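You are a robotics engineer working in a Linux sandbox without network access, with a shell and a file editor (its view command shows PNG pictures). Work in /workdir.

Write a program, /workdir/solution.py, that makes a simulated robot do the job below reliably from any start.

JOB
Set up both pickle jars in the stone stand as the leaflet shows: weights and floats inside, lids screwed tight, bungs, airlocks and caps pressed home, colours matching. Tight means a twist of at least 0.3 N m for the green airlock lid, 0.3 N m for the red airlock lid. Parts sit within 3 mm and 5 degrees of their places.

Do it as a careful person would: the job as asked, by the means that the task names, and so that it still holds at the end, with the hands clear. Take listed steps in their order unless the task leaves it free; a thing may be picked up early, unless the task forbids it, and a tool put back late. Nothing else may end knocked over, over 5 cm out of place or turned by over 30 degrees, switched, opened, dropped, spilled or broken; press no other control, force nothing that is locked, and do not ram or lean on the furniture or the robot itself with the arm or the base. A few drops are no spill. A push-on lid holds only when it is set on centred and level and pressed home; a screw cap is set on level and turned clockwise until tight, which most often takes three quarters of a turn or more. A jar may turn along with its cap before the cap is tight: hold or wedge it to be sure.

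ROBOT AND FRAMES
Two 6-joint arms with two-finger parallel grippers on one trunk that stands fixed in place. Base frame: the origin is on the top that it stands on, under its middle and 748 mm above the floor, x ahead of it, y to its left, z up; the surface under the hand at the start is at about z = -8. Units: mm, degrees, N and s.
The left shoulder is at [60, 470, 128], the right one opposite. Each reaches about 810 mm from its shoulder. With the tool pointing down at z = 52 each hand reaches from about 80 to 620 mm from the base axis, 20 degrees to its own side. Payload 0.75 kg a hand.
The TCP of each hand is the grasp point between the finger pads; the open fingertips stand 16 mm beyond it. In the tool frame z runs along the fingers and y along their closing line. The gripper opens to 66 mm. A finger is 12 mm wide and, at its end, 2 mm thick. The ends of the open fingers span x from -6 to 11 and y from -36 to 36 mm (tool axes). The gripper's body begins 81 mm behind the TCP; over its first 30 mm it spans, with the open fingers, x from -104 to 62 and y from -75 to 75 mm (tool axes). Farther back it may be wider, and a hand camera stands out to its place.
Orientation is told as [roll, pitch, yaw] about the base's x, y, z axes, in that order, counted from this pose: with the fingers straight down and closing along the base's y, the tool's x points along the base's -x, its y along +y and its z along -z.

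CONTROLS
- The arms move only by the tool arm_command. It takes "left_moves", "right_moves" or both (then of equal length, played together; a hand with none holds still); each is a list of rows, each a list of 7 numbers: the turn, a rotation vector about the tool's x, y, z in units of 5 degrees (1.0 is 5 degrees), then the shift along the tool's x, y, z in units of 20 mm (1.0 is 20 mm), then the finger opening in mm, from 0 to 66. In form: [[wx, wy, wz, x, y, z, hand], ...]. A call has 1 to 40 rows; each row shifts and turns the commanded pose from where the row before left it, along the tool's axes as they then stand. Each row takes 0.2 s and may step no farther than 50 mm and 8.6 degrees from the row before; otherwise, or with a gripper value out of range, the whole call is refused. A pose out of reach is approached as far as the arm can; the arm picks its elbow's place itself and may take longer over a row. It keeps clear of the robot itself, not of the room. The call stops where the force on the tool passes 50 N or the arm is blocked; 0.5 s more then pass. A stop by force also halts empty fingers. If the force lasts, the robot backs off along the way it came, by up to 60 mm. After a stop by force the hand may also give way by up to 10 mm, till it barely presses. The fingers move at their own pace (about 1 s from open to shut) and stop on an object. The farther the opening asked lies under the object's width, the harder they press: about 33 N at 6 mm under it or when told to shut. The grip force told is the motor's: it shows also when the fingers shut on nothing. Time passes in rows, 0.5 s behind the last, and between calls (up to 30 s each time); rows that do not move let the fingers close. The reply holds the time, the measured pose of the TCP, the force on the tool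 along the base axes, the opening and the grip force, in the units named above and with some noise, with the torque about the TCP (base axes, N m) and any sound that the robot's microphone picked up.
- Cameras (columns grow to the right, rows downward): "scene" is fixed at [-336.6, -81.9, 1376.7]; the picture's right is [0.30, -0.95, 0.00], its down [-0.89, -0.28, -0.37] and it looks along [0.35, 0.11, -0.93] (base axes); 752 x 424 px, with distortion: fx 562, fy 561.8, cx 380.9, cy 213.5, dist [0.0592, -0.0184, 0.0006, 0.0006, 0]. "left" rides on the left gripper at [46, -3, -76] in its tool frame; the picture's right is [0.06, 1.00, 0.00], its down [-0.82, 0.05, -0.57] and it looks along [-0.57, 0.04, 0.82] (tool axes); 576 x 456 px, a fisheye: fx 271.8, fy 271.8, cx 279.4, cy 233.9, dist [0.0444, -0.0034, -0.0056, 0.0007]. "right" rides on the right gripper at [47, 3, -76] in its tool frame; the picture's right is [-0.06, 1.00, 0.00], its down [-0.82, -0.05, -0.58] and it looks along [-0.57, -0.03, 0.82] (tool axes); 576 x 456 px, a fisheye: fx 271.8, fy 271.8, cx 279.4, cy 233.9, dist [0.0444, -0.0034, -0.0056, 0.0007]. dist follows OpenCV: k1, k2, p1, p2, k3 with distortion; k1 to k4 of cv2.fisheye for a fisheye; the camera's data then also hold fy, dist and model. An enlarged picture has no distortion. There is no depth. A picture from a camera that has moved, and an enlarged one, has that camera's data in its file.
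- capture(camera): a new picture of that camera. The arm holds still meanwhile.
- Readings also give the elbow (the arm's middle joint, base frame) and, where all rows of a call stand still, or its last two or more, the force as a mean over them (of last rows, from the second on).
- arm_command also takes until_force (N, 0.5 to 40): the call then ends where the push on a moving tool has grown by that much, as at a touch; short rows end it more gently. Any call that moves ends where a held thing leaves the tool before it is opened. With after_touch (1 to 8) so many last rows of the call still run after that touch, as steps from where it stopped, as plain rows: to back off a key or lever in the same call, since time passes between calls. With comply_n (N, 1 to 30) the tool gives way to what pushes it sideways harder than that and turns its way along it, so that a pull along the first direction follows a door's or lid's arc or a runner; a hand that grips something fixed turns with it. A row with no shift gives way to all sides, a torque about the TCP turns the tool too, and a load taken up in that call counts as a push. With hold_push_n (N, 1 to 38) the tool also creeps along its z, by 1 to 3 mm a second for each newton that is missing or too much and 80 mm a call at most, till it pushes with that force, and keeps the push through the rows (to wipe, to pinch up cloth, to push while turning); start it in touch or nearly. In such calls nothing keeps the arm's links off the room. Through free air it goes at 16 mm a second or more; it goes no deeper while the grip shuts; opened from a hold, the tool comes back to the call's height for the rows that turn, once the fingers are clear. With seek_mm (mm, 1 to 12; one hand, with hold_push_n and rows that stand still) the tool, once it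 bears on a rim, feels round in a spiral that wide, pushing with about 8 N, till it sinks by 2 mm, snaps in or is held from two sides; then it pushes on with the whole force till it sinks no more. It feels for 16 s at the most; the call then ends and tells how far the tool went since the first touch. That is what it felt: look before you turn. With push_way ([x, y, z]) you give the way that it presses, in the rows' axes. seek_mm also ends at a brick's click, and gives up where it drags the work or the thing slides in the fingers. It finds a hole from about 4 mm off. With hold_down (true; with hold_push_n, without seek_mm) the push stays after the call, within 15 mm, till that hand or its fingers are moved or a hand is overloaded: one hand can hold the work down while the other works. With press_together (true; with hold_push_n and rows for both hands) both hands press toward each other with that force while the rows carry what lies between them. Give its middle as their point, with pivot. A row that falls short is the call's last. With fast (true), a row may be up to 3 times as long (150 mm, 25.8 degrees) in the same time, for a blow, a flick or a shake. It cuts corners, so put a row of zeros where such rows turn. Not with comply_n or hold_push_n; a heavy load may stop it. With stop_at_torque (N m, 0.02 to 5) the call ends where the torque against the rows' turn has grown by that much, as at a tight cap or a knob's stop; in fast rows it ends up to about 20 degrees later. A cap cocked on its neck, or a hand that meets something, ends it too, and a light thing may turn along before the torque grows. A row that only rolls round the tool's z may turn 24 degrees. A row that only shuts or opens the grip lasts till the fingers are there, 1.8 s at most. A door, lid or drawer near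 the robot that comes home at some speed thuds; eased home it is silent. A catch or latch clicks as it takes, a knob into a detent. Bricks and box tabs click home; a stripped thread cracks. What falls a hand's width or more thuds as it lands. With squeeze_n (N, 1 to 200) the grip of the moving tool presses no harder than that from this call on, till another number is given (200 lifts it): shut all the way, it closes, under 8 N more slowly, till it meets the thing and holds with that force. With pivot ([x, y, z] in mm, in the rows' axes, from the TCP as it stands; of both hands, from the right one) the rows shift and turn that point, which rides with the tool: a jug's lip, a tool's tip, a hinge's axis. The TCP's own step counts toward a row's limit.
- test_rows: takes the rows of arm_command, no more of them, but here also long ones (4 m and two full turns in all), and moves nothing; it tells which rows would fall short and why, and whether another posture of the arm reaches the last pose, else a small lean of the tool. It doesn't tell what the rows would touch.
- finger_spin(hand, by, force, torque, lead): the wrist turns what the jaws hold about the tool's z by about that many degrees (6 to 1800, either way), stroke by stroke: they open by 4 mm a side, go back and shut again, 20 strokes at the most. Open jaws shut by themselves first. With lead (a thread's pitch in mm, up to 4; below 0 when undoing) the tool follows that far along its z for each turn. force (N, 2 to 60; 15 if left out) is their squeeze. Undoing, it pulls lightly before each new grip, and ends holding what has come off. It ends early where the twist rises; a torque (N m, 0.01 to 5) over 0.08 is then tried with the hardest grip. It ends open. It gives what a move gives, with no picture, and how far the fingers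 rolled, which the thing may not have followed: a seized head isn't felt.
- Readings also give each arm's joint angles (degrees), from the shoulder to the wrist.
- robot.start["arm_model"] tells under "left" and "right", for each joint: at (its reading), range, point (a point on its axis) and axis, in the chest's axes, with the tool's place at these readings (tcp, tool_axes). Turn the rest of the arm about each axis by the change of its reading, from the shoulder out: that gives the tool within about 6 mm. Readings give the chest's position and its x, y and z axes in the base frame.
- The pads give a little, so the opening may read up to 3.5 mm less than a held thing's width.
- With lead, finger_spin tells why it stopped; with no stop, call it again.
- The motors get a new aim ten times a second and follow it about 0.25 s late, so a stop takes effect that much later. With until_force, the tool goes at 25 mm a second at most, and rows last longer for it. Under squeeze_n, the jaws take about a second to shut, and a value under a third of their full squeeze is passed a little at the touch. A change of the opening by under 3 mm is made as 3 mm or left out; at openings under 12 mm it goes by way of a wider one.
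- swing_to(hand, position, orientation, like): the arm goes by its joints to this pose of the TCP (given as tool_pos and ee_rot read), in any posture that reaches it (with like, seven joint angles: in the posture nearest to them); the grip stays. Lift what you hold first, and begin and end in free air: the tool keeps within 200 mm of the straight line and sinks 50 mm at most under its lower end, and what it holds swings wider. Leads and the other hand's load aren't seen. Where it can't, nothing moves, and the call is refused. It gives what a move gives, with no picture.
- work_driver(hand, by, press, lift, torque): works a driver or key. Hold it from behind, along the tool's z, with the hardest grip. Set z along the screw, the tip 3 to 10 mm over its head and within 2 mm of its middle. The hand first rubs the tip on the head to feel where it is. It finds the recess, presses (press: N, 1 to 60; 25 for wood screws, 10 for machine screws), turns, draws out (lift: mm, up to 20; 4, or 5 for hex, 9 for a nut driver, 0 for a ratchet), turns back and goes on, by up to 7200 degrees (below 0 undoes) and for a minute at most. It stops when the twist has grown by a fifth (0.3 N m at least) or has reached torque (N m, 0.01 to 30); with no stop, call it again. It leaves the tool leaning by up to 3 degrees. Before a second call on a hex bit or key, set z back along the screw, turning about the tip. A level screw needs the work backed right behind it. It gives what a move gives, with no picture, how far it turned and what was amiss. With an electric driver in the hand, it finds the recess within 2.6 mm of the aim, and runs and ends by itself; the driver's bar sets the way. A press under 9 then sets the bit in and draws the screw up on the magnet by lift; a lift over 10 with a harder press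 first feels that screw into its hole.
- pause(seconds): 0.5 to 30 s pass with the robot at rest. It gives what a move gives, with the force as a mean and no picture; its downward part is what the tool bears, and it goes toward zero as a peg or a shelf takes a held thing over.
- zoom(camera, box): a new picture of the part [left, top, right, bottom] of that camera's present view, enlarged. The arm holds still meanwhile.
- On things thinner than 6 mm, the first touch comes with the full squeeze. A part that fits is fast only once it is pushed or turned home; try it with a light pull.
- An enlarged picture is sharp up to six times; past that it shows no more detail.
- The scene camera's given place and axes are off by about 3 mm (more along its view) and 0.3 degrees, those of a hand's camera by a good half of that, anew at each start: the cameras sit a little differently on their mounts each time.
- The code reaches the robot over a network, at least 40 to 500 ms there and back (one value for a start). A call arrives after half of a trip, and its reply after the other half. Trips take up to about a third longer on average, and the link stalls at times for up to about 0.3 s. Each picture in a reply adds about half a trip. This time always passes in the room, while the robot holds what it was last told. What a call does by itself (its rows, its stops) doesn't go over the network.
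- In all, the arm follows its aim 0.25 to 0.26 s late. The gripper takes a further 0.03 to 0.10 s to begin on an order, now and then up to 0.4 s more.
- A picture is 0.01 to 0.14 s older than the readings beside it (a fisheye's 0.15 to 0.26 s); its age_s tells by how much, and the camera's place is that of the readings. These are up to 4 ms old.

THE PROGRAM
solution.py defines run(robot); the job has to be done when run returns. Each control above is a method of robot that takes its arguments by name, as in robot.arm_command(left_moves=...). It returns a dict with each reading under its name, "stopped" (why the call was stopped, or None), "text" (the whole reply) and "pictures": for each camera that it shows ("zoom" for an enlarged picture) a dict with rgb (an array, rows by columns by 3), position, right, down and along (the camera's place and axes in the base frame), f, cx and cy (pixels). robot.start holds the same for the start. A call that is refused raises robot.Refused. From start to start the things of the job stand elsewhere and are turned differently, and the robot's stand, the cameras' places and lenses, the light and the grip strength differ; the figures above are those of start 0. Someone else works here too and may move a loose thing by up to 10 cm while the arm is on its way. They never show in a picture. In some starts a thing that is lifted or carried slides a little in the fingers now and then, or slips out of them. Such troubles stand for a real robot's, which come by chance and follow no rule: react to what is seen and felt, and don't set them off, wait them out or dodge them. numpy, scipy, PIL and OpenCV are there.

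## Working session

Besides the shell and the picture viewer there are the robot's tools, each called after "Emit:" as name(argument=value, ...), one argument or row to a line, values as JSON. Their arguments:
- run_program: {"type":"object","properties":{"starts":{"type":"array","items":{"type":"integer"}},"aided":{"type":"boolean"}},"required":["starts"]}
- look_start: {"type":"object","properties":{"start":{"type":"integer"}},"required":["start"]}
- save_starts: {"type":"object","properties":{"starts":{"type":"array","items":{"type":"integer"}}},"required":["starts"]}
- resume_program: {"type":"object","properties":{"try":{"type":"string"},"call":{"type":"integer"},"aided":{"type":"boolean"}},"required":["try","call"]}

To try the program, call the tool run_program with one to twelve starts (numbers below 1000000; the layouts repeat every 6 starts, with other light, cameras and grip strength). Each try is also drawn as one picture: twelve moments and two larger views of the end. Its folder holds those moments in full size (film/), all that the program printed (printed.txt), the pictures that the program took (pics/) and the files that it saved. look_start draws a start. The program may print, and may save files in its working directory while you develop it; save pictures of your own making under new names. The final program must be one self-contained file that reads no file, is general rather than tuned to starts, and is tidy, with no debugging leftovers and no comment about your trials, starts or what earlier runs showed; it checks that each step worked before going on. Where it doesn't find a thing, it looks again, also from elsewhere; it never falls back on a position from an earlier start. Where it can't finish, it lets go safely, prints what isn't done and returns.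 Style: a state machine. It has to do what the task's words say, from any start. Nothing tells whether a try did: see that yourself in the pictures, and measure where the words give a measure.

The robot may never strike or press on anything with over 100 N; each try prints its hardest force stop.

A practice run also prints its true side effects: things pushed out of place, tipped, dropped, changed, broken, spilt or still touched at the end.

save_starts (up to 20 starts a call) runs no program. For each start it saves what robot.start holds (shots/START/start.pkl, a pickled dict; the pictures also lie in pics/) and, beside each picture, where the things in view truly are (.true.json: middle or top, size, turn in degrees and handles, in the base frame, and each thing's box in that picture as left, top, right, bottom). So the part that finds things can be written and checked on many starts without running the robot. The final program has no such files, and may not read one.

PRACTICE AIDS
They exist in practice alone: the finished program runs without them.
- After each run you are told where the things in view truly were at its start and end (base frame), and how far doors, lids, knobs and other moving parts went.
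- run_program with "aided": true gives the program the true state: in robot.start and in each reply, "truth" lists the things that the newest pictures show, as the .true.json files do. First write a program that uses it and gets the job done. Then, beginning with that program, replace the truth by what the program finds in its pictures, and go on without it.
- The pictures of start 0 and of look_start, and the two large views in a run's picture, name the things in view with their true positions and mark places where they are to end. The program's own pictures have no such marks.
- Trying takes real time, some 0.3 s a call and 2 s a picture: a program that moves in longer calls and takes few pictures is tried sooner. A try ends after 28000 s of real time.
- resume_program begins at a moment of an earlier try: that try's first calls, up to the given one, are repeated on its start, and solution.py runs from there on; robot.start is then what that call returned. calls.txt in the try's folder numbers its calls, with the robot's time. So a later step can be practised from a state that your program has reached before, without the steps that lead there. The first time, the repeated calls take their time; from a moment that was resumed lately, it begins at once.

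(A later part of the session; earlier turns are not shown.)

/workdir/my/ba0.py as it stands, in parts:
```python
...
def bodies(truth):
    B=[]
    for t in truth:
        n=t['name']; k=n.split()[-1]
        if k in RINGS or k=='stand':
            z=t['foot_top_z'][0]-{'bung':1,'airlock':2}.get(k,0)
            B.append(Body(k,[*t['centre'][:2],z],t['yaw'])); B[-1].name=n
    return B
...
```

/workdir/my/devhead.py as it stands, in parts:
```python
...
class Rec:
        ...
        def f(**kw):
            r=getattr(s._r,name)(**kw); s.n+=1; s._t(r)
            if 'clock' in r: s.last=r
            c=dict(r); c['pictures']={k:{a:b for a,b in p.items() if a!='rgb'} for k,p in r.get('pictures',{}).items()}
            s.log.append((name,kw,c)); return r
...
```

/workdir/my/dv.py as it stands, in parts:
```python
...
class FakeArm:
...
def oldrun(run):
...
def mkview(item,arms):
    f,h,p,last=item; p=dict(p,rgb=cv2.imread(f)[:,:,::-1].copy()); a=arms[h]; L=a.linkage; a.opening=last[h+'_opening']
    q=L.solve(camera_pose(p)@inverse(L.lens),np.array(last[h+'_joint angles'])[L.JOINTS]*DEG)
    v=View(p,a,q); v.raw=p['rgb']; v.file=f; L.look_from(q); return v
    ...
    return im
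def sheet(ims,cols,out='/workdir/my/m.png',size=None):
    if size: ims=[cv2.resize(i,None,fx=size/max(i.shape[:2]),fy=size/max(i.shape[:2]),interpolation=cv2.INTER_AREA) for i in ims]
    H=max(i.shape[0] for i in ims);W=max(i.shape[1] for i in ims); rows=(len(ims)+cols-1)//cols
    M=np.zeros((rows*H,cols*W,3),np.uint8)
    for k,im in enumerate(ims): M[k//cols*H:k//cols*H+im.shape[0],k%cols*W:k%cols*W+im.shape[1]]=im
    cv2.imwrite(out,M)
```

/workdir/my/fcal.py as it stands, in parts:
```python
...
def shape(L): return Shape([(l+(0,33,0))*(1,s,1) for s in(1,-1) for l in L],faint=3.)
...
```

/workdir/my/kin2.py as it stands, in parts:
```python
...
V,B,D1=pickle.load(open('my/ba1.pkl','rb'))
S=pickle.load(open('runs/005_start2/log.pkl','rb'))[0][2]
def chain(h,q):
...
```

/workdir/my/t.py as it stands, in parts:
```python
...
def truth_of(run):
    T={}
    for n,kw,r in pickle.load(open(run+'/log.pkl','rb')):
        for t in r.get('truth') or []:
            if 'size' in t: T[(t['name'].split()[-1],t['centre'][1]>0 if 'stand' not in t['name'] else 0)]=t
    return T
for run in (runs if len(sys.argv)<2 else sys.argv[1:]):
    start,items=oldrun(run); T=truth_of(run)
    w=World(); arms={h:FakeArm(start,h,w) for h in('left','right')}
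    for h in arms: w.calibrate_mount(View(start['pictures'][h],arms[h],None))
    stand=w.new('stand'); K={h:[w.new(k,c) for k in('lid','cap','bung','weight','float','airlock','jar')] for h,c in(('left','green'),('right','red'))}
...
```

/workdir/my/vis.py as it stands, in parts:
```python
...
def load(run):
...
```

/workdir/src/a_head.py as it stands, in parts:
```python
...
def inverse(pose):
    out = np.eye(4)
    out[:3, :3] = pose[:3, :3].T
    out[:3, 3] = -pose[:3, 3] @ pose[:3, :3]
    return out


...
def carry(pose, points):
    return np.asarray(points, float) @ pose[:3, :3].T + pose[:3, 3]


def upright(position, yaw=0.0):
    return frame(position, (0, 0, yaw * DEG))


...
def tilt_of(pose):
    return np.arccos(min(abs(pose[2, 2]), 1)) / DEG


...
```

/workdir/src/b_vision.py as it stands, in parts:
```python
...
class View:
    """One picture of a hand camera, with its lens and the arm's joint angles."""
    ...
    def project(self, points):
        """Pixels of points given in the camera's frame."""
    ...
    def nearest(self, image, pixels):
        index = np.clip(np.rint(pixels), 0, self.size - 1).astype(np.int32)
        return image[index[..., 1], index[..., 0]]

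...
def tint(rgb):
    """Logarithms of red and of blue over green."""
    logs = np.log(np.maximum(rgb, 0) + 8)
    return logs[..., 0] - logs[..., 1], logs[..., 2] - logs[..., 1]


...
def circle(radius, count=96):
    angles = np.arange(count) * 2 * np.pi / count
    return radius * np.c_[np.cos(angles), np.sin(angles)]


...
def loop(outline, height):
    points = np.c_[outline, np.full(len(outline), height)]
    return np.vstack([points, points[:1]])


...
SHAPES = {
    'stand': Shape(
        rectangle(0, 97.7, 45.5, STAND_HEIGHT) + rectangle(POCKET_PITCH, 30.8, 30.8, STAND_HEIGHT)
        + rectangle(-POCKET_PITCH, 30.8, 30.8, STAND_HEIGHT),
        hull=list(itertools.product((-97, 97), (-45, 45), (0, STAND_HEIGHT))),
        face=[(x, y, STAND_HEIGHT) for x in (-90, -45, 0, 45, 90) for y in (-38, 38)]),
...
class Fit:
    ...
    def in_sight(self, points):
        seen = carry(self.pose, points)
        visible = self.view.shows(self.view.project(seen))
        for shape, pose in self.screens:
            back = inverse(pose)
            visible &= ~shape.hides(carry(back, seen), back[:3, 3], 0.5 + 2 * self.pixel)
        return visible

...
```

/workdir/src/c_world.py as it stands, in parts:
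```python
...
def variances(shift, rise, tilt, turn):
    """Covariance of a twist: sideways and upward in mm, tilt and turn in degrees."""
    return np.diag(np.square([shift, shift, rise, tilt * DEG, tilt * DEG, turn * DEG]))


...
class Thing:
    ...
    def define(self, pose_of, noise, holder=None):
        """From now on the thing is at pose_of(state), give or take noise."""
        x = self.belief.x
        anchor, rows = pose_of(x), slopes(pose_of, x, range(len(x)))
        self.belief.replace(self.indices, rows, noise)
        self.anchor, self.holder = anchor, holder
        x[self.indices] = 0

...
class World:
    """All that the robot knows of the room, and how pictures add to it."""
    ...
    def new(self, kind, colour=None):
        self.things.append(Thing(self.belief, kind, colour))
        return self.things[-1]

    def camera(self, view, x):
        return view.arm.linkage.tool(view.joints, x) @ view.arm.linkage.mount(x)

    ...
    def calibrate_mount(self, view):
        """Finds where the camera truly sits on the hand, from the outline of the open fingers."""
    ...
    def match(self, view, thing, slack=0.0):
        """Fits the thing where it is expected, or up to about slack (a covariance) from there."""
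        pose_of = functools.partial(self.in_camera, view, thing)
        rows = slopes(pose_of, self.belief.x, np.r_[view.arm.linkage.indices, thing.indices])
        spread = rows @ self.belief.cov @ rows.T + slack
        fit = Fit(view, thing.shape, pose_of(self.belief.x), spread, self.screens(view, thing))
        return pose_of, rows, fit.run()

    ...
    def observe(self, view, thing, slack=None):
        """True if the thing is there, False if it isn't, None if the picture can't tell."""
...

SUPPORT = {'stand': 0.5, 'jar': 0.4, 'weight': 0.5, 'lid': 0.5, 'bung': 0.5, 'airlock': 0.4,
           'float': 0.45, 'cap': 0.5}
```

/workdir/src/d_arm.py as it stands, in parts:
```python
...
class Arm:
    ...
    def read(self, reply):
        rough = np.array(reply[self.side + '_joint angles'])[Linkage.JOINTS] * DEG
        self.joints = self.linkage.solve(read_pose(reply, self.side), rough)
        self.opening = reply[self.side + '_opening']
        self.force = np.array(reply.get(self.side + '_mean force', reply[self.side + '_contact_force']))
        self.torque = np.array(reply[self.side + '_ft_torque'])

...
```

```bash
cd /workdir && sed -i "s/SUPPORT = {'stand': 0.5,/SUPPORT = {'stand': 0.75,/" src/c_world.py && cat > my/col.py <<'E'
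from dv import *
exec(open('my/t.py').read().split('for run in (')[0].split('\n',1)[1])
# colour statistics with things placed by truth
C={}
for run in runs+['runs/005_start2']:
    start,items=oldrun(run); T=truth_of(run)
    w=World(); arms={h:FakeArm(start,h,w) for h in('left','right')}
    for h in arms: w.calibrate_mount(View(start['pictures'][h],arms[h],None))
    w.believable=lambda t,f:f.support>SUPPORT[t.kind]+.05 and f.surprise<5
    K={}
    for (k,left),u in T.items():
        if k in SHAPES:
            t=w.new(k,None if k=='stand' else 'green' if left else 'red'); K[k,left]=t; z=T['stand',0]['foot_top_z'][0]+{'stand':0,'bung':11,'airlock':12}.get(k,10)
            P=upright((*u['centre'][:2],z),u['yaw']); t.define(lambda x,P=P:P,variances(.4,.3,1.5 if k=='airlock' else .1,.4))
    V=[]
    for it in items[:70]:
        v=mkview(it,arms); left=it[1]=='left'
        for k in('lid','stand','cap','bung','weight','float','airlock','jar'):
            t=K[k,0 if k=='stand' else left]; f=w.match(v,t)[2]; ok=w.observe(v,t)
            if f is not None and (ok or k=='jar'):
                face=t.shape.face[f.in_sight(t.shape.face)]
                if len(face): C.setdefault(str(t),[]).append(np.median(v.nearest(v.rgb,v.project(carry(f.pose,face))),0))
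                if k=='lid':
                    for nm,r in(('board',loop(circle(36,12),0)),):
                        r=r[f.in_sight(r)]
                        if len(r): C.setdefault(nm,[]).append(np.median(v.nearest(v.rgb,v.project(carry(f.pose,r))),0))
                if k=='stand':
                    r=np.array([(x,y,0.) for x in(-90,0,90) for y in(-80,80)]); r=r[f.in_sight(r)]
                    if len(r): C.setdefault('table',[]).append(np.median(v.nearest(v.rgb,v.project(carry(f.pose,r))),0))
        V.append((it[0],w.camera(v,w.belief.x)))
    pickle.dump((V,{k:t.pose for k,t in K.items()}),open(run+'/cams.pkl','wb'))
    print(run,[round(tilt_of(K['airlock',l].pose),1) for l in(True,False)])
pickle.dump(C,open('my/col.pkl','wb'))
im=np.full((700,900,3),255,np.uint8)
for g in np.arange(-1,2,.5): cv2.line(im,(int(300+g*300),0),(int(300+g*300),700),(200,200,200)); cv2.line(im,(0,int(150-g*300+0)),(900,int(150-g*300)),(200,200,200)); cv2.line(im,(0,int(150+g*300)),(900,int(150+g*300)),(200,200,200))
for i,(k,c) in enumerate(sorted(C.items())):
    c=np.array(c); r,b=tint(c); print(k,len(c),'red',np.percentile(r,[0,5,50,95,100]),'blue',np.percentile(b,[0,5,50,95,100]),'G',np.percentile(c[:,1],[0,100]).round())
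    for x,y,q in zip(r,b,c): cv2.putText(im,k.split()[-1][0].upper() if k in('board','table') else k.split()[-1][0],(int(297+x*300),int(153-y*300)),0,.35,tuple(int(a*.8) for a in q[::-1]))
cv2.imwrite('my/m.png',im)
E
python3 my/col.py
```

```text
runs/007_start0 [np.float64(0.4), np.float64(0.7)]
runs/010_start1 [np.float64(0.5), np.float64(0.8)]
runs/010_start12 [np.float64(0.4), np.float64(0.6)]
runs/010_start3 [np.float64(0.4), np.float64(0.5)]
runs/010_start4 [np.float64(0.5), np.float64(0.7)]
runs/010_start5 [np.float64(0.2), np.float64(0.6)]Traceback (most recent call last):
  File "/workdir/my/col.py", line 8, in <module>
    for h in arms: w.calibrate_mount(View(start['pictures'][h],arms[h],None))
                                     ~~~~^^^^^^^^^^^^^^^^^^^^^^^^^^^^^^^^^^^
  File "<string>", line 106, in __init__
KeyError: 'rgb'
```

View /workdir/my/m.png

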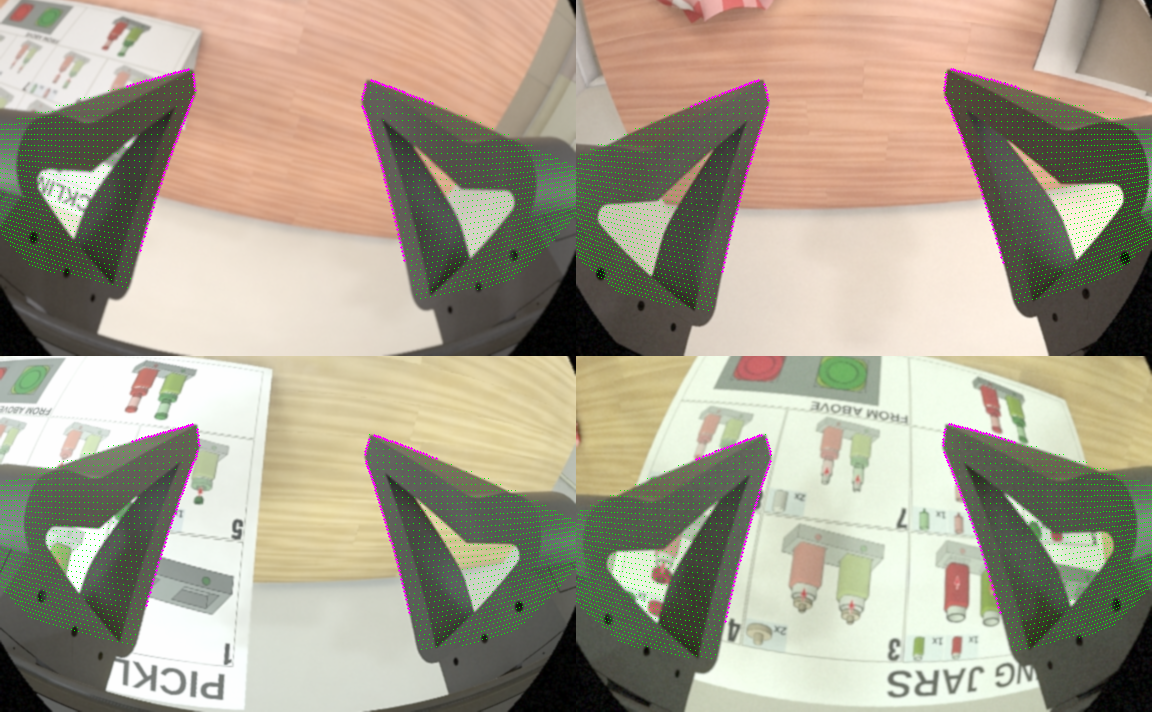

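```bash
cd /workdir && sed -i "s/runs+\['runs\/005_start2'\]/runs/" my/col.py && python3 my/col.py | tr -s ' '
```

```text
runs/007_start0 [np.float64(0.4), np.float64(0.7)]
runs/010_start1 [np.float64(0.5), np.float64(0.8)]
runs/010_start12 [np.float64(0.4), np.float64(0.6)]
runs/010_start3 [np.float64(0.4), np.float64(0.5)]
runs/010_start4 [np.float64(0.5), np.float64(0.7)]
runs/010_start5 [np.float64(0.2), np.float64(0.6)]
board 154 red [-0.25 -0.07 0.09 0.23 0.35] blue [-0.56 -0.43 -0.29 -0.2 -0.14] G [121. 240.]
green airlock 59 red [-0.71 -0.65 -0.5 -0.4 -0.37] blue [-0.8 -0.72 -0.56 -0.36 -0.34] G [106. 241.]
green bung 60 red [-0.75 -0.74 -0.63 -0.53 -0.5 ] blue [-0.91 -0.85 -0.72 -0.57 -0.57] G [117. 232.]
green cap 71 red [-0.73 -0.65 -0.5 -0.39 -0.35] blue [-0.83 -0.76 -0.56 -0.41 -0.34] G [104. 233.]
green float 57 red [-0.09 -0.09 -0.01 0.02 0.03] blue [-0.1 -0.08 -0.02 0.03 0.04] G [174. 255.]
green jar 47 red [-0.2 -0.19 -0.11 0.03 0.14] blue [-0.91 -0.9 -0.73 -0.5 -0.38] G [ 99. 193.]
green lid 73 red [-0.7 -0.66 -0.53 -0.4 -0.29] blue [-0.89 -0.76 -0.58 -0.39 -0.35] G [120. 237.]
green weight 67 red [-0.08 -0.05 0.01 0.07 0.08] blue [-0.19 -0.18 -0.11 -0.02 -0. ] G [171. 255.]
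red airlock 57 red [0.53 0.55 0.72 0.91 0.98] blue [-0.36 -0.3 -0.16 0.02 0.04] G [ 69. 145.]
red bung 60 red [0.67 0.72 0.86 1.04 1.12] blue [-0.39 -0.35 -0.14 0.04 0.06] G [ 60. 115.]
red cap 71 red [0.58 0.61 0.75 0.98 1.06] blue [-0.34 -0.28 -0.04 0.05 0.08] G [ 53. 130.]
red float 56 red [-0.09 -0.08 -0.04 0.06 0.07] blue [-0.07 -0.07 -0.01 0.04 0.06] G [210. 255.]
red jar 44 red [0.28 0.32 0.61 1.44 1.46] blue [-0.8 -0.58 -0.38 -0.19 -0.13] G [ 17. 122.]
red lid 76 red [0.45 0.49 0.65 0.89 0.95] blue [-0.3 -0.25 -0.13 0.06 0.11] G [ 76. 160.]
red weight 62 red [-0.07 -0.05 -0. 0.11 0.11] blue [-0.2 -0.19 -0.13 -0. 0. ] G [173. 255.]
stand 164 red [-0.16 -0.14 -0.07 0.03 0.05] blue [-0.12 -0.11 -0.05 0.03 0.06] G [142. 255.]
table 164 red [-0.02 0.05 0.11 0.3 0.37] blue [-0.67 -0.64 -0.38 -0.18 -0.07] G [ 95. 236.]
```

```bash
cd /workdir && cat > my/t2.py <<'E'
from dv import *
runs=['runs/007_start0']+sorted(glob.glob('runs/010_start*[13452]'))
ims=[]
for run in runs:
    start,items=oldrun(run); V,K=pickle.load(open(run+'/cams.pkl','rb')); V=dict(V)
    for h in('left','right'):
        its=[it for it in items if it[1]==h and 'zoom' in it[0]]
        for it in (its[0],its[2],its[4]):
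            p=dict(it[2],rgb=cv2.imread(it[0])[:,:,::-1].copy()); v=View(p,None,None); T=inverse(V[it[0]])@K['jar',h=='left']
            u=v.project(carry(T,np.vstack([loop(circle(36),0),loop(circle(36),132)]))); c=(u.min(0)+u.max(0))/2; r=np.ptp(u,axis=0).max()/2
            M=np.array([[110/r,0,110-c[0]*110/r],[0,110/r,110-c[1]*110/r]])
            ims.append(cv2.warpAffine(p['rgb'][:,:,::-1],M,(220,220),flags=cv2.INTER_CUBIC))
sheet(ims,6)
E
python3 my/t2.py
```

```text
(no output)
```

View /workdir/my/m.png

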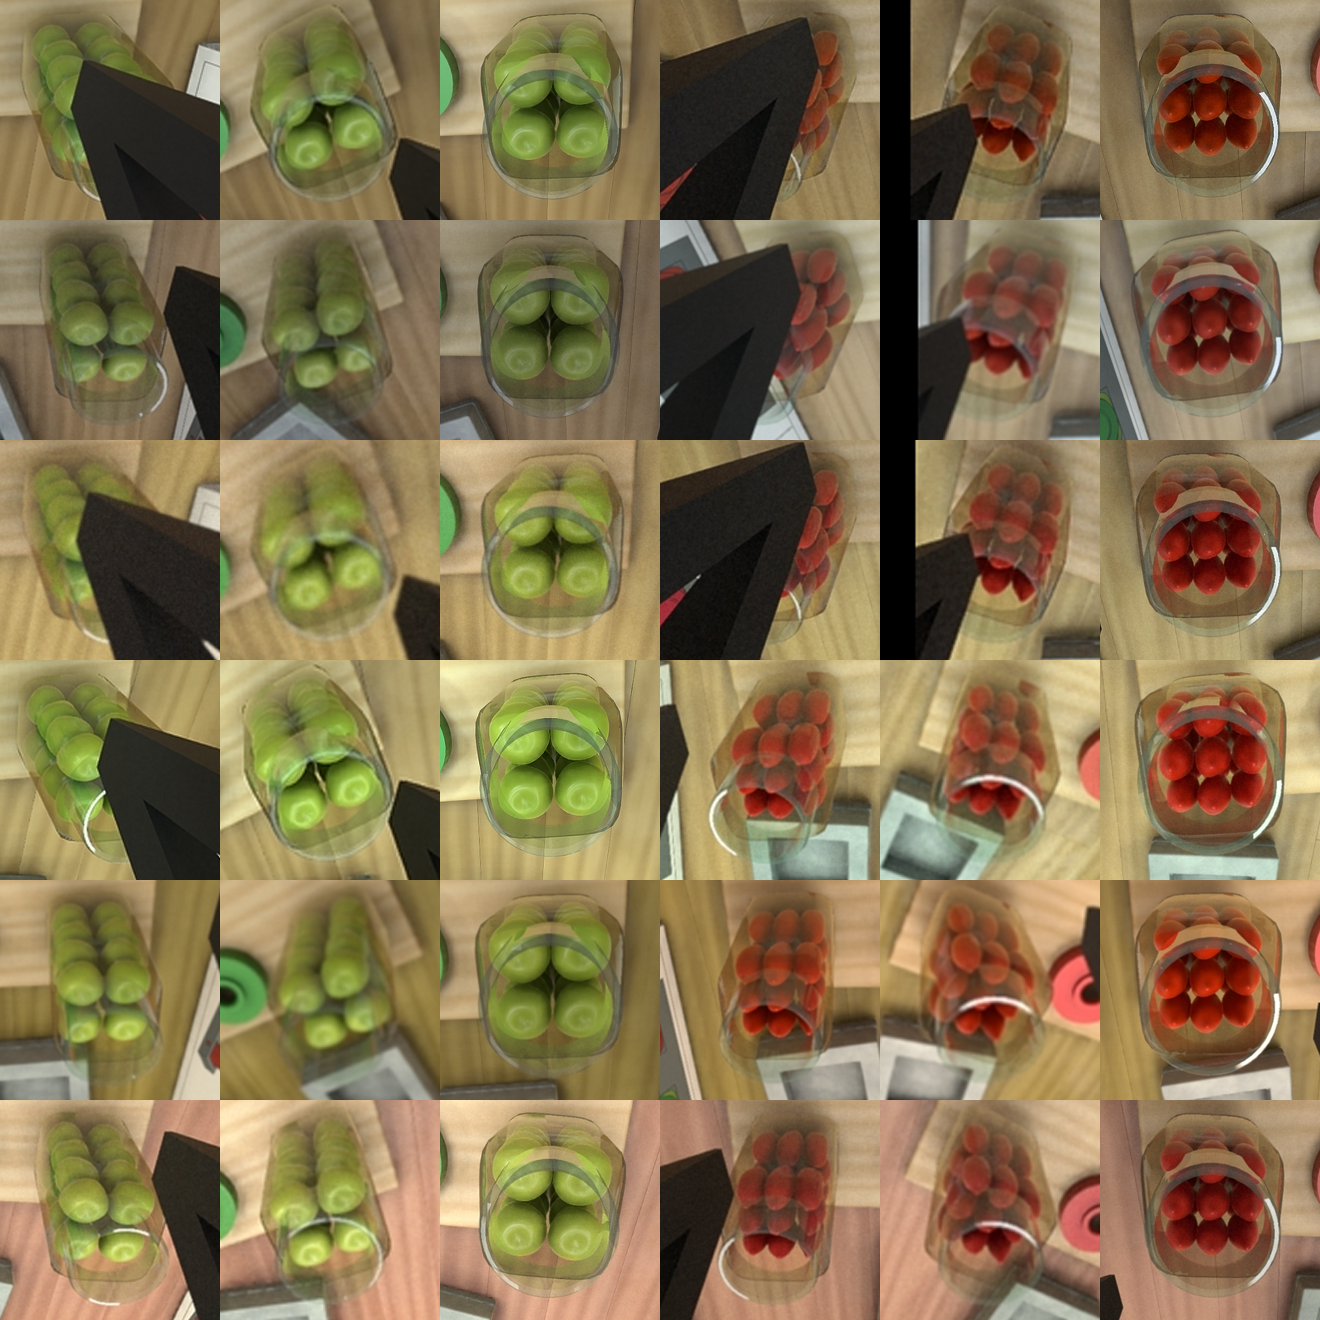

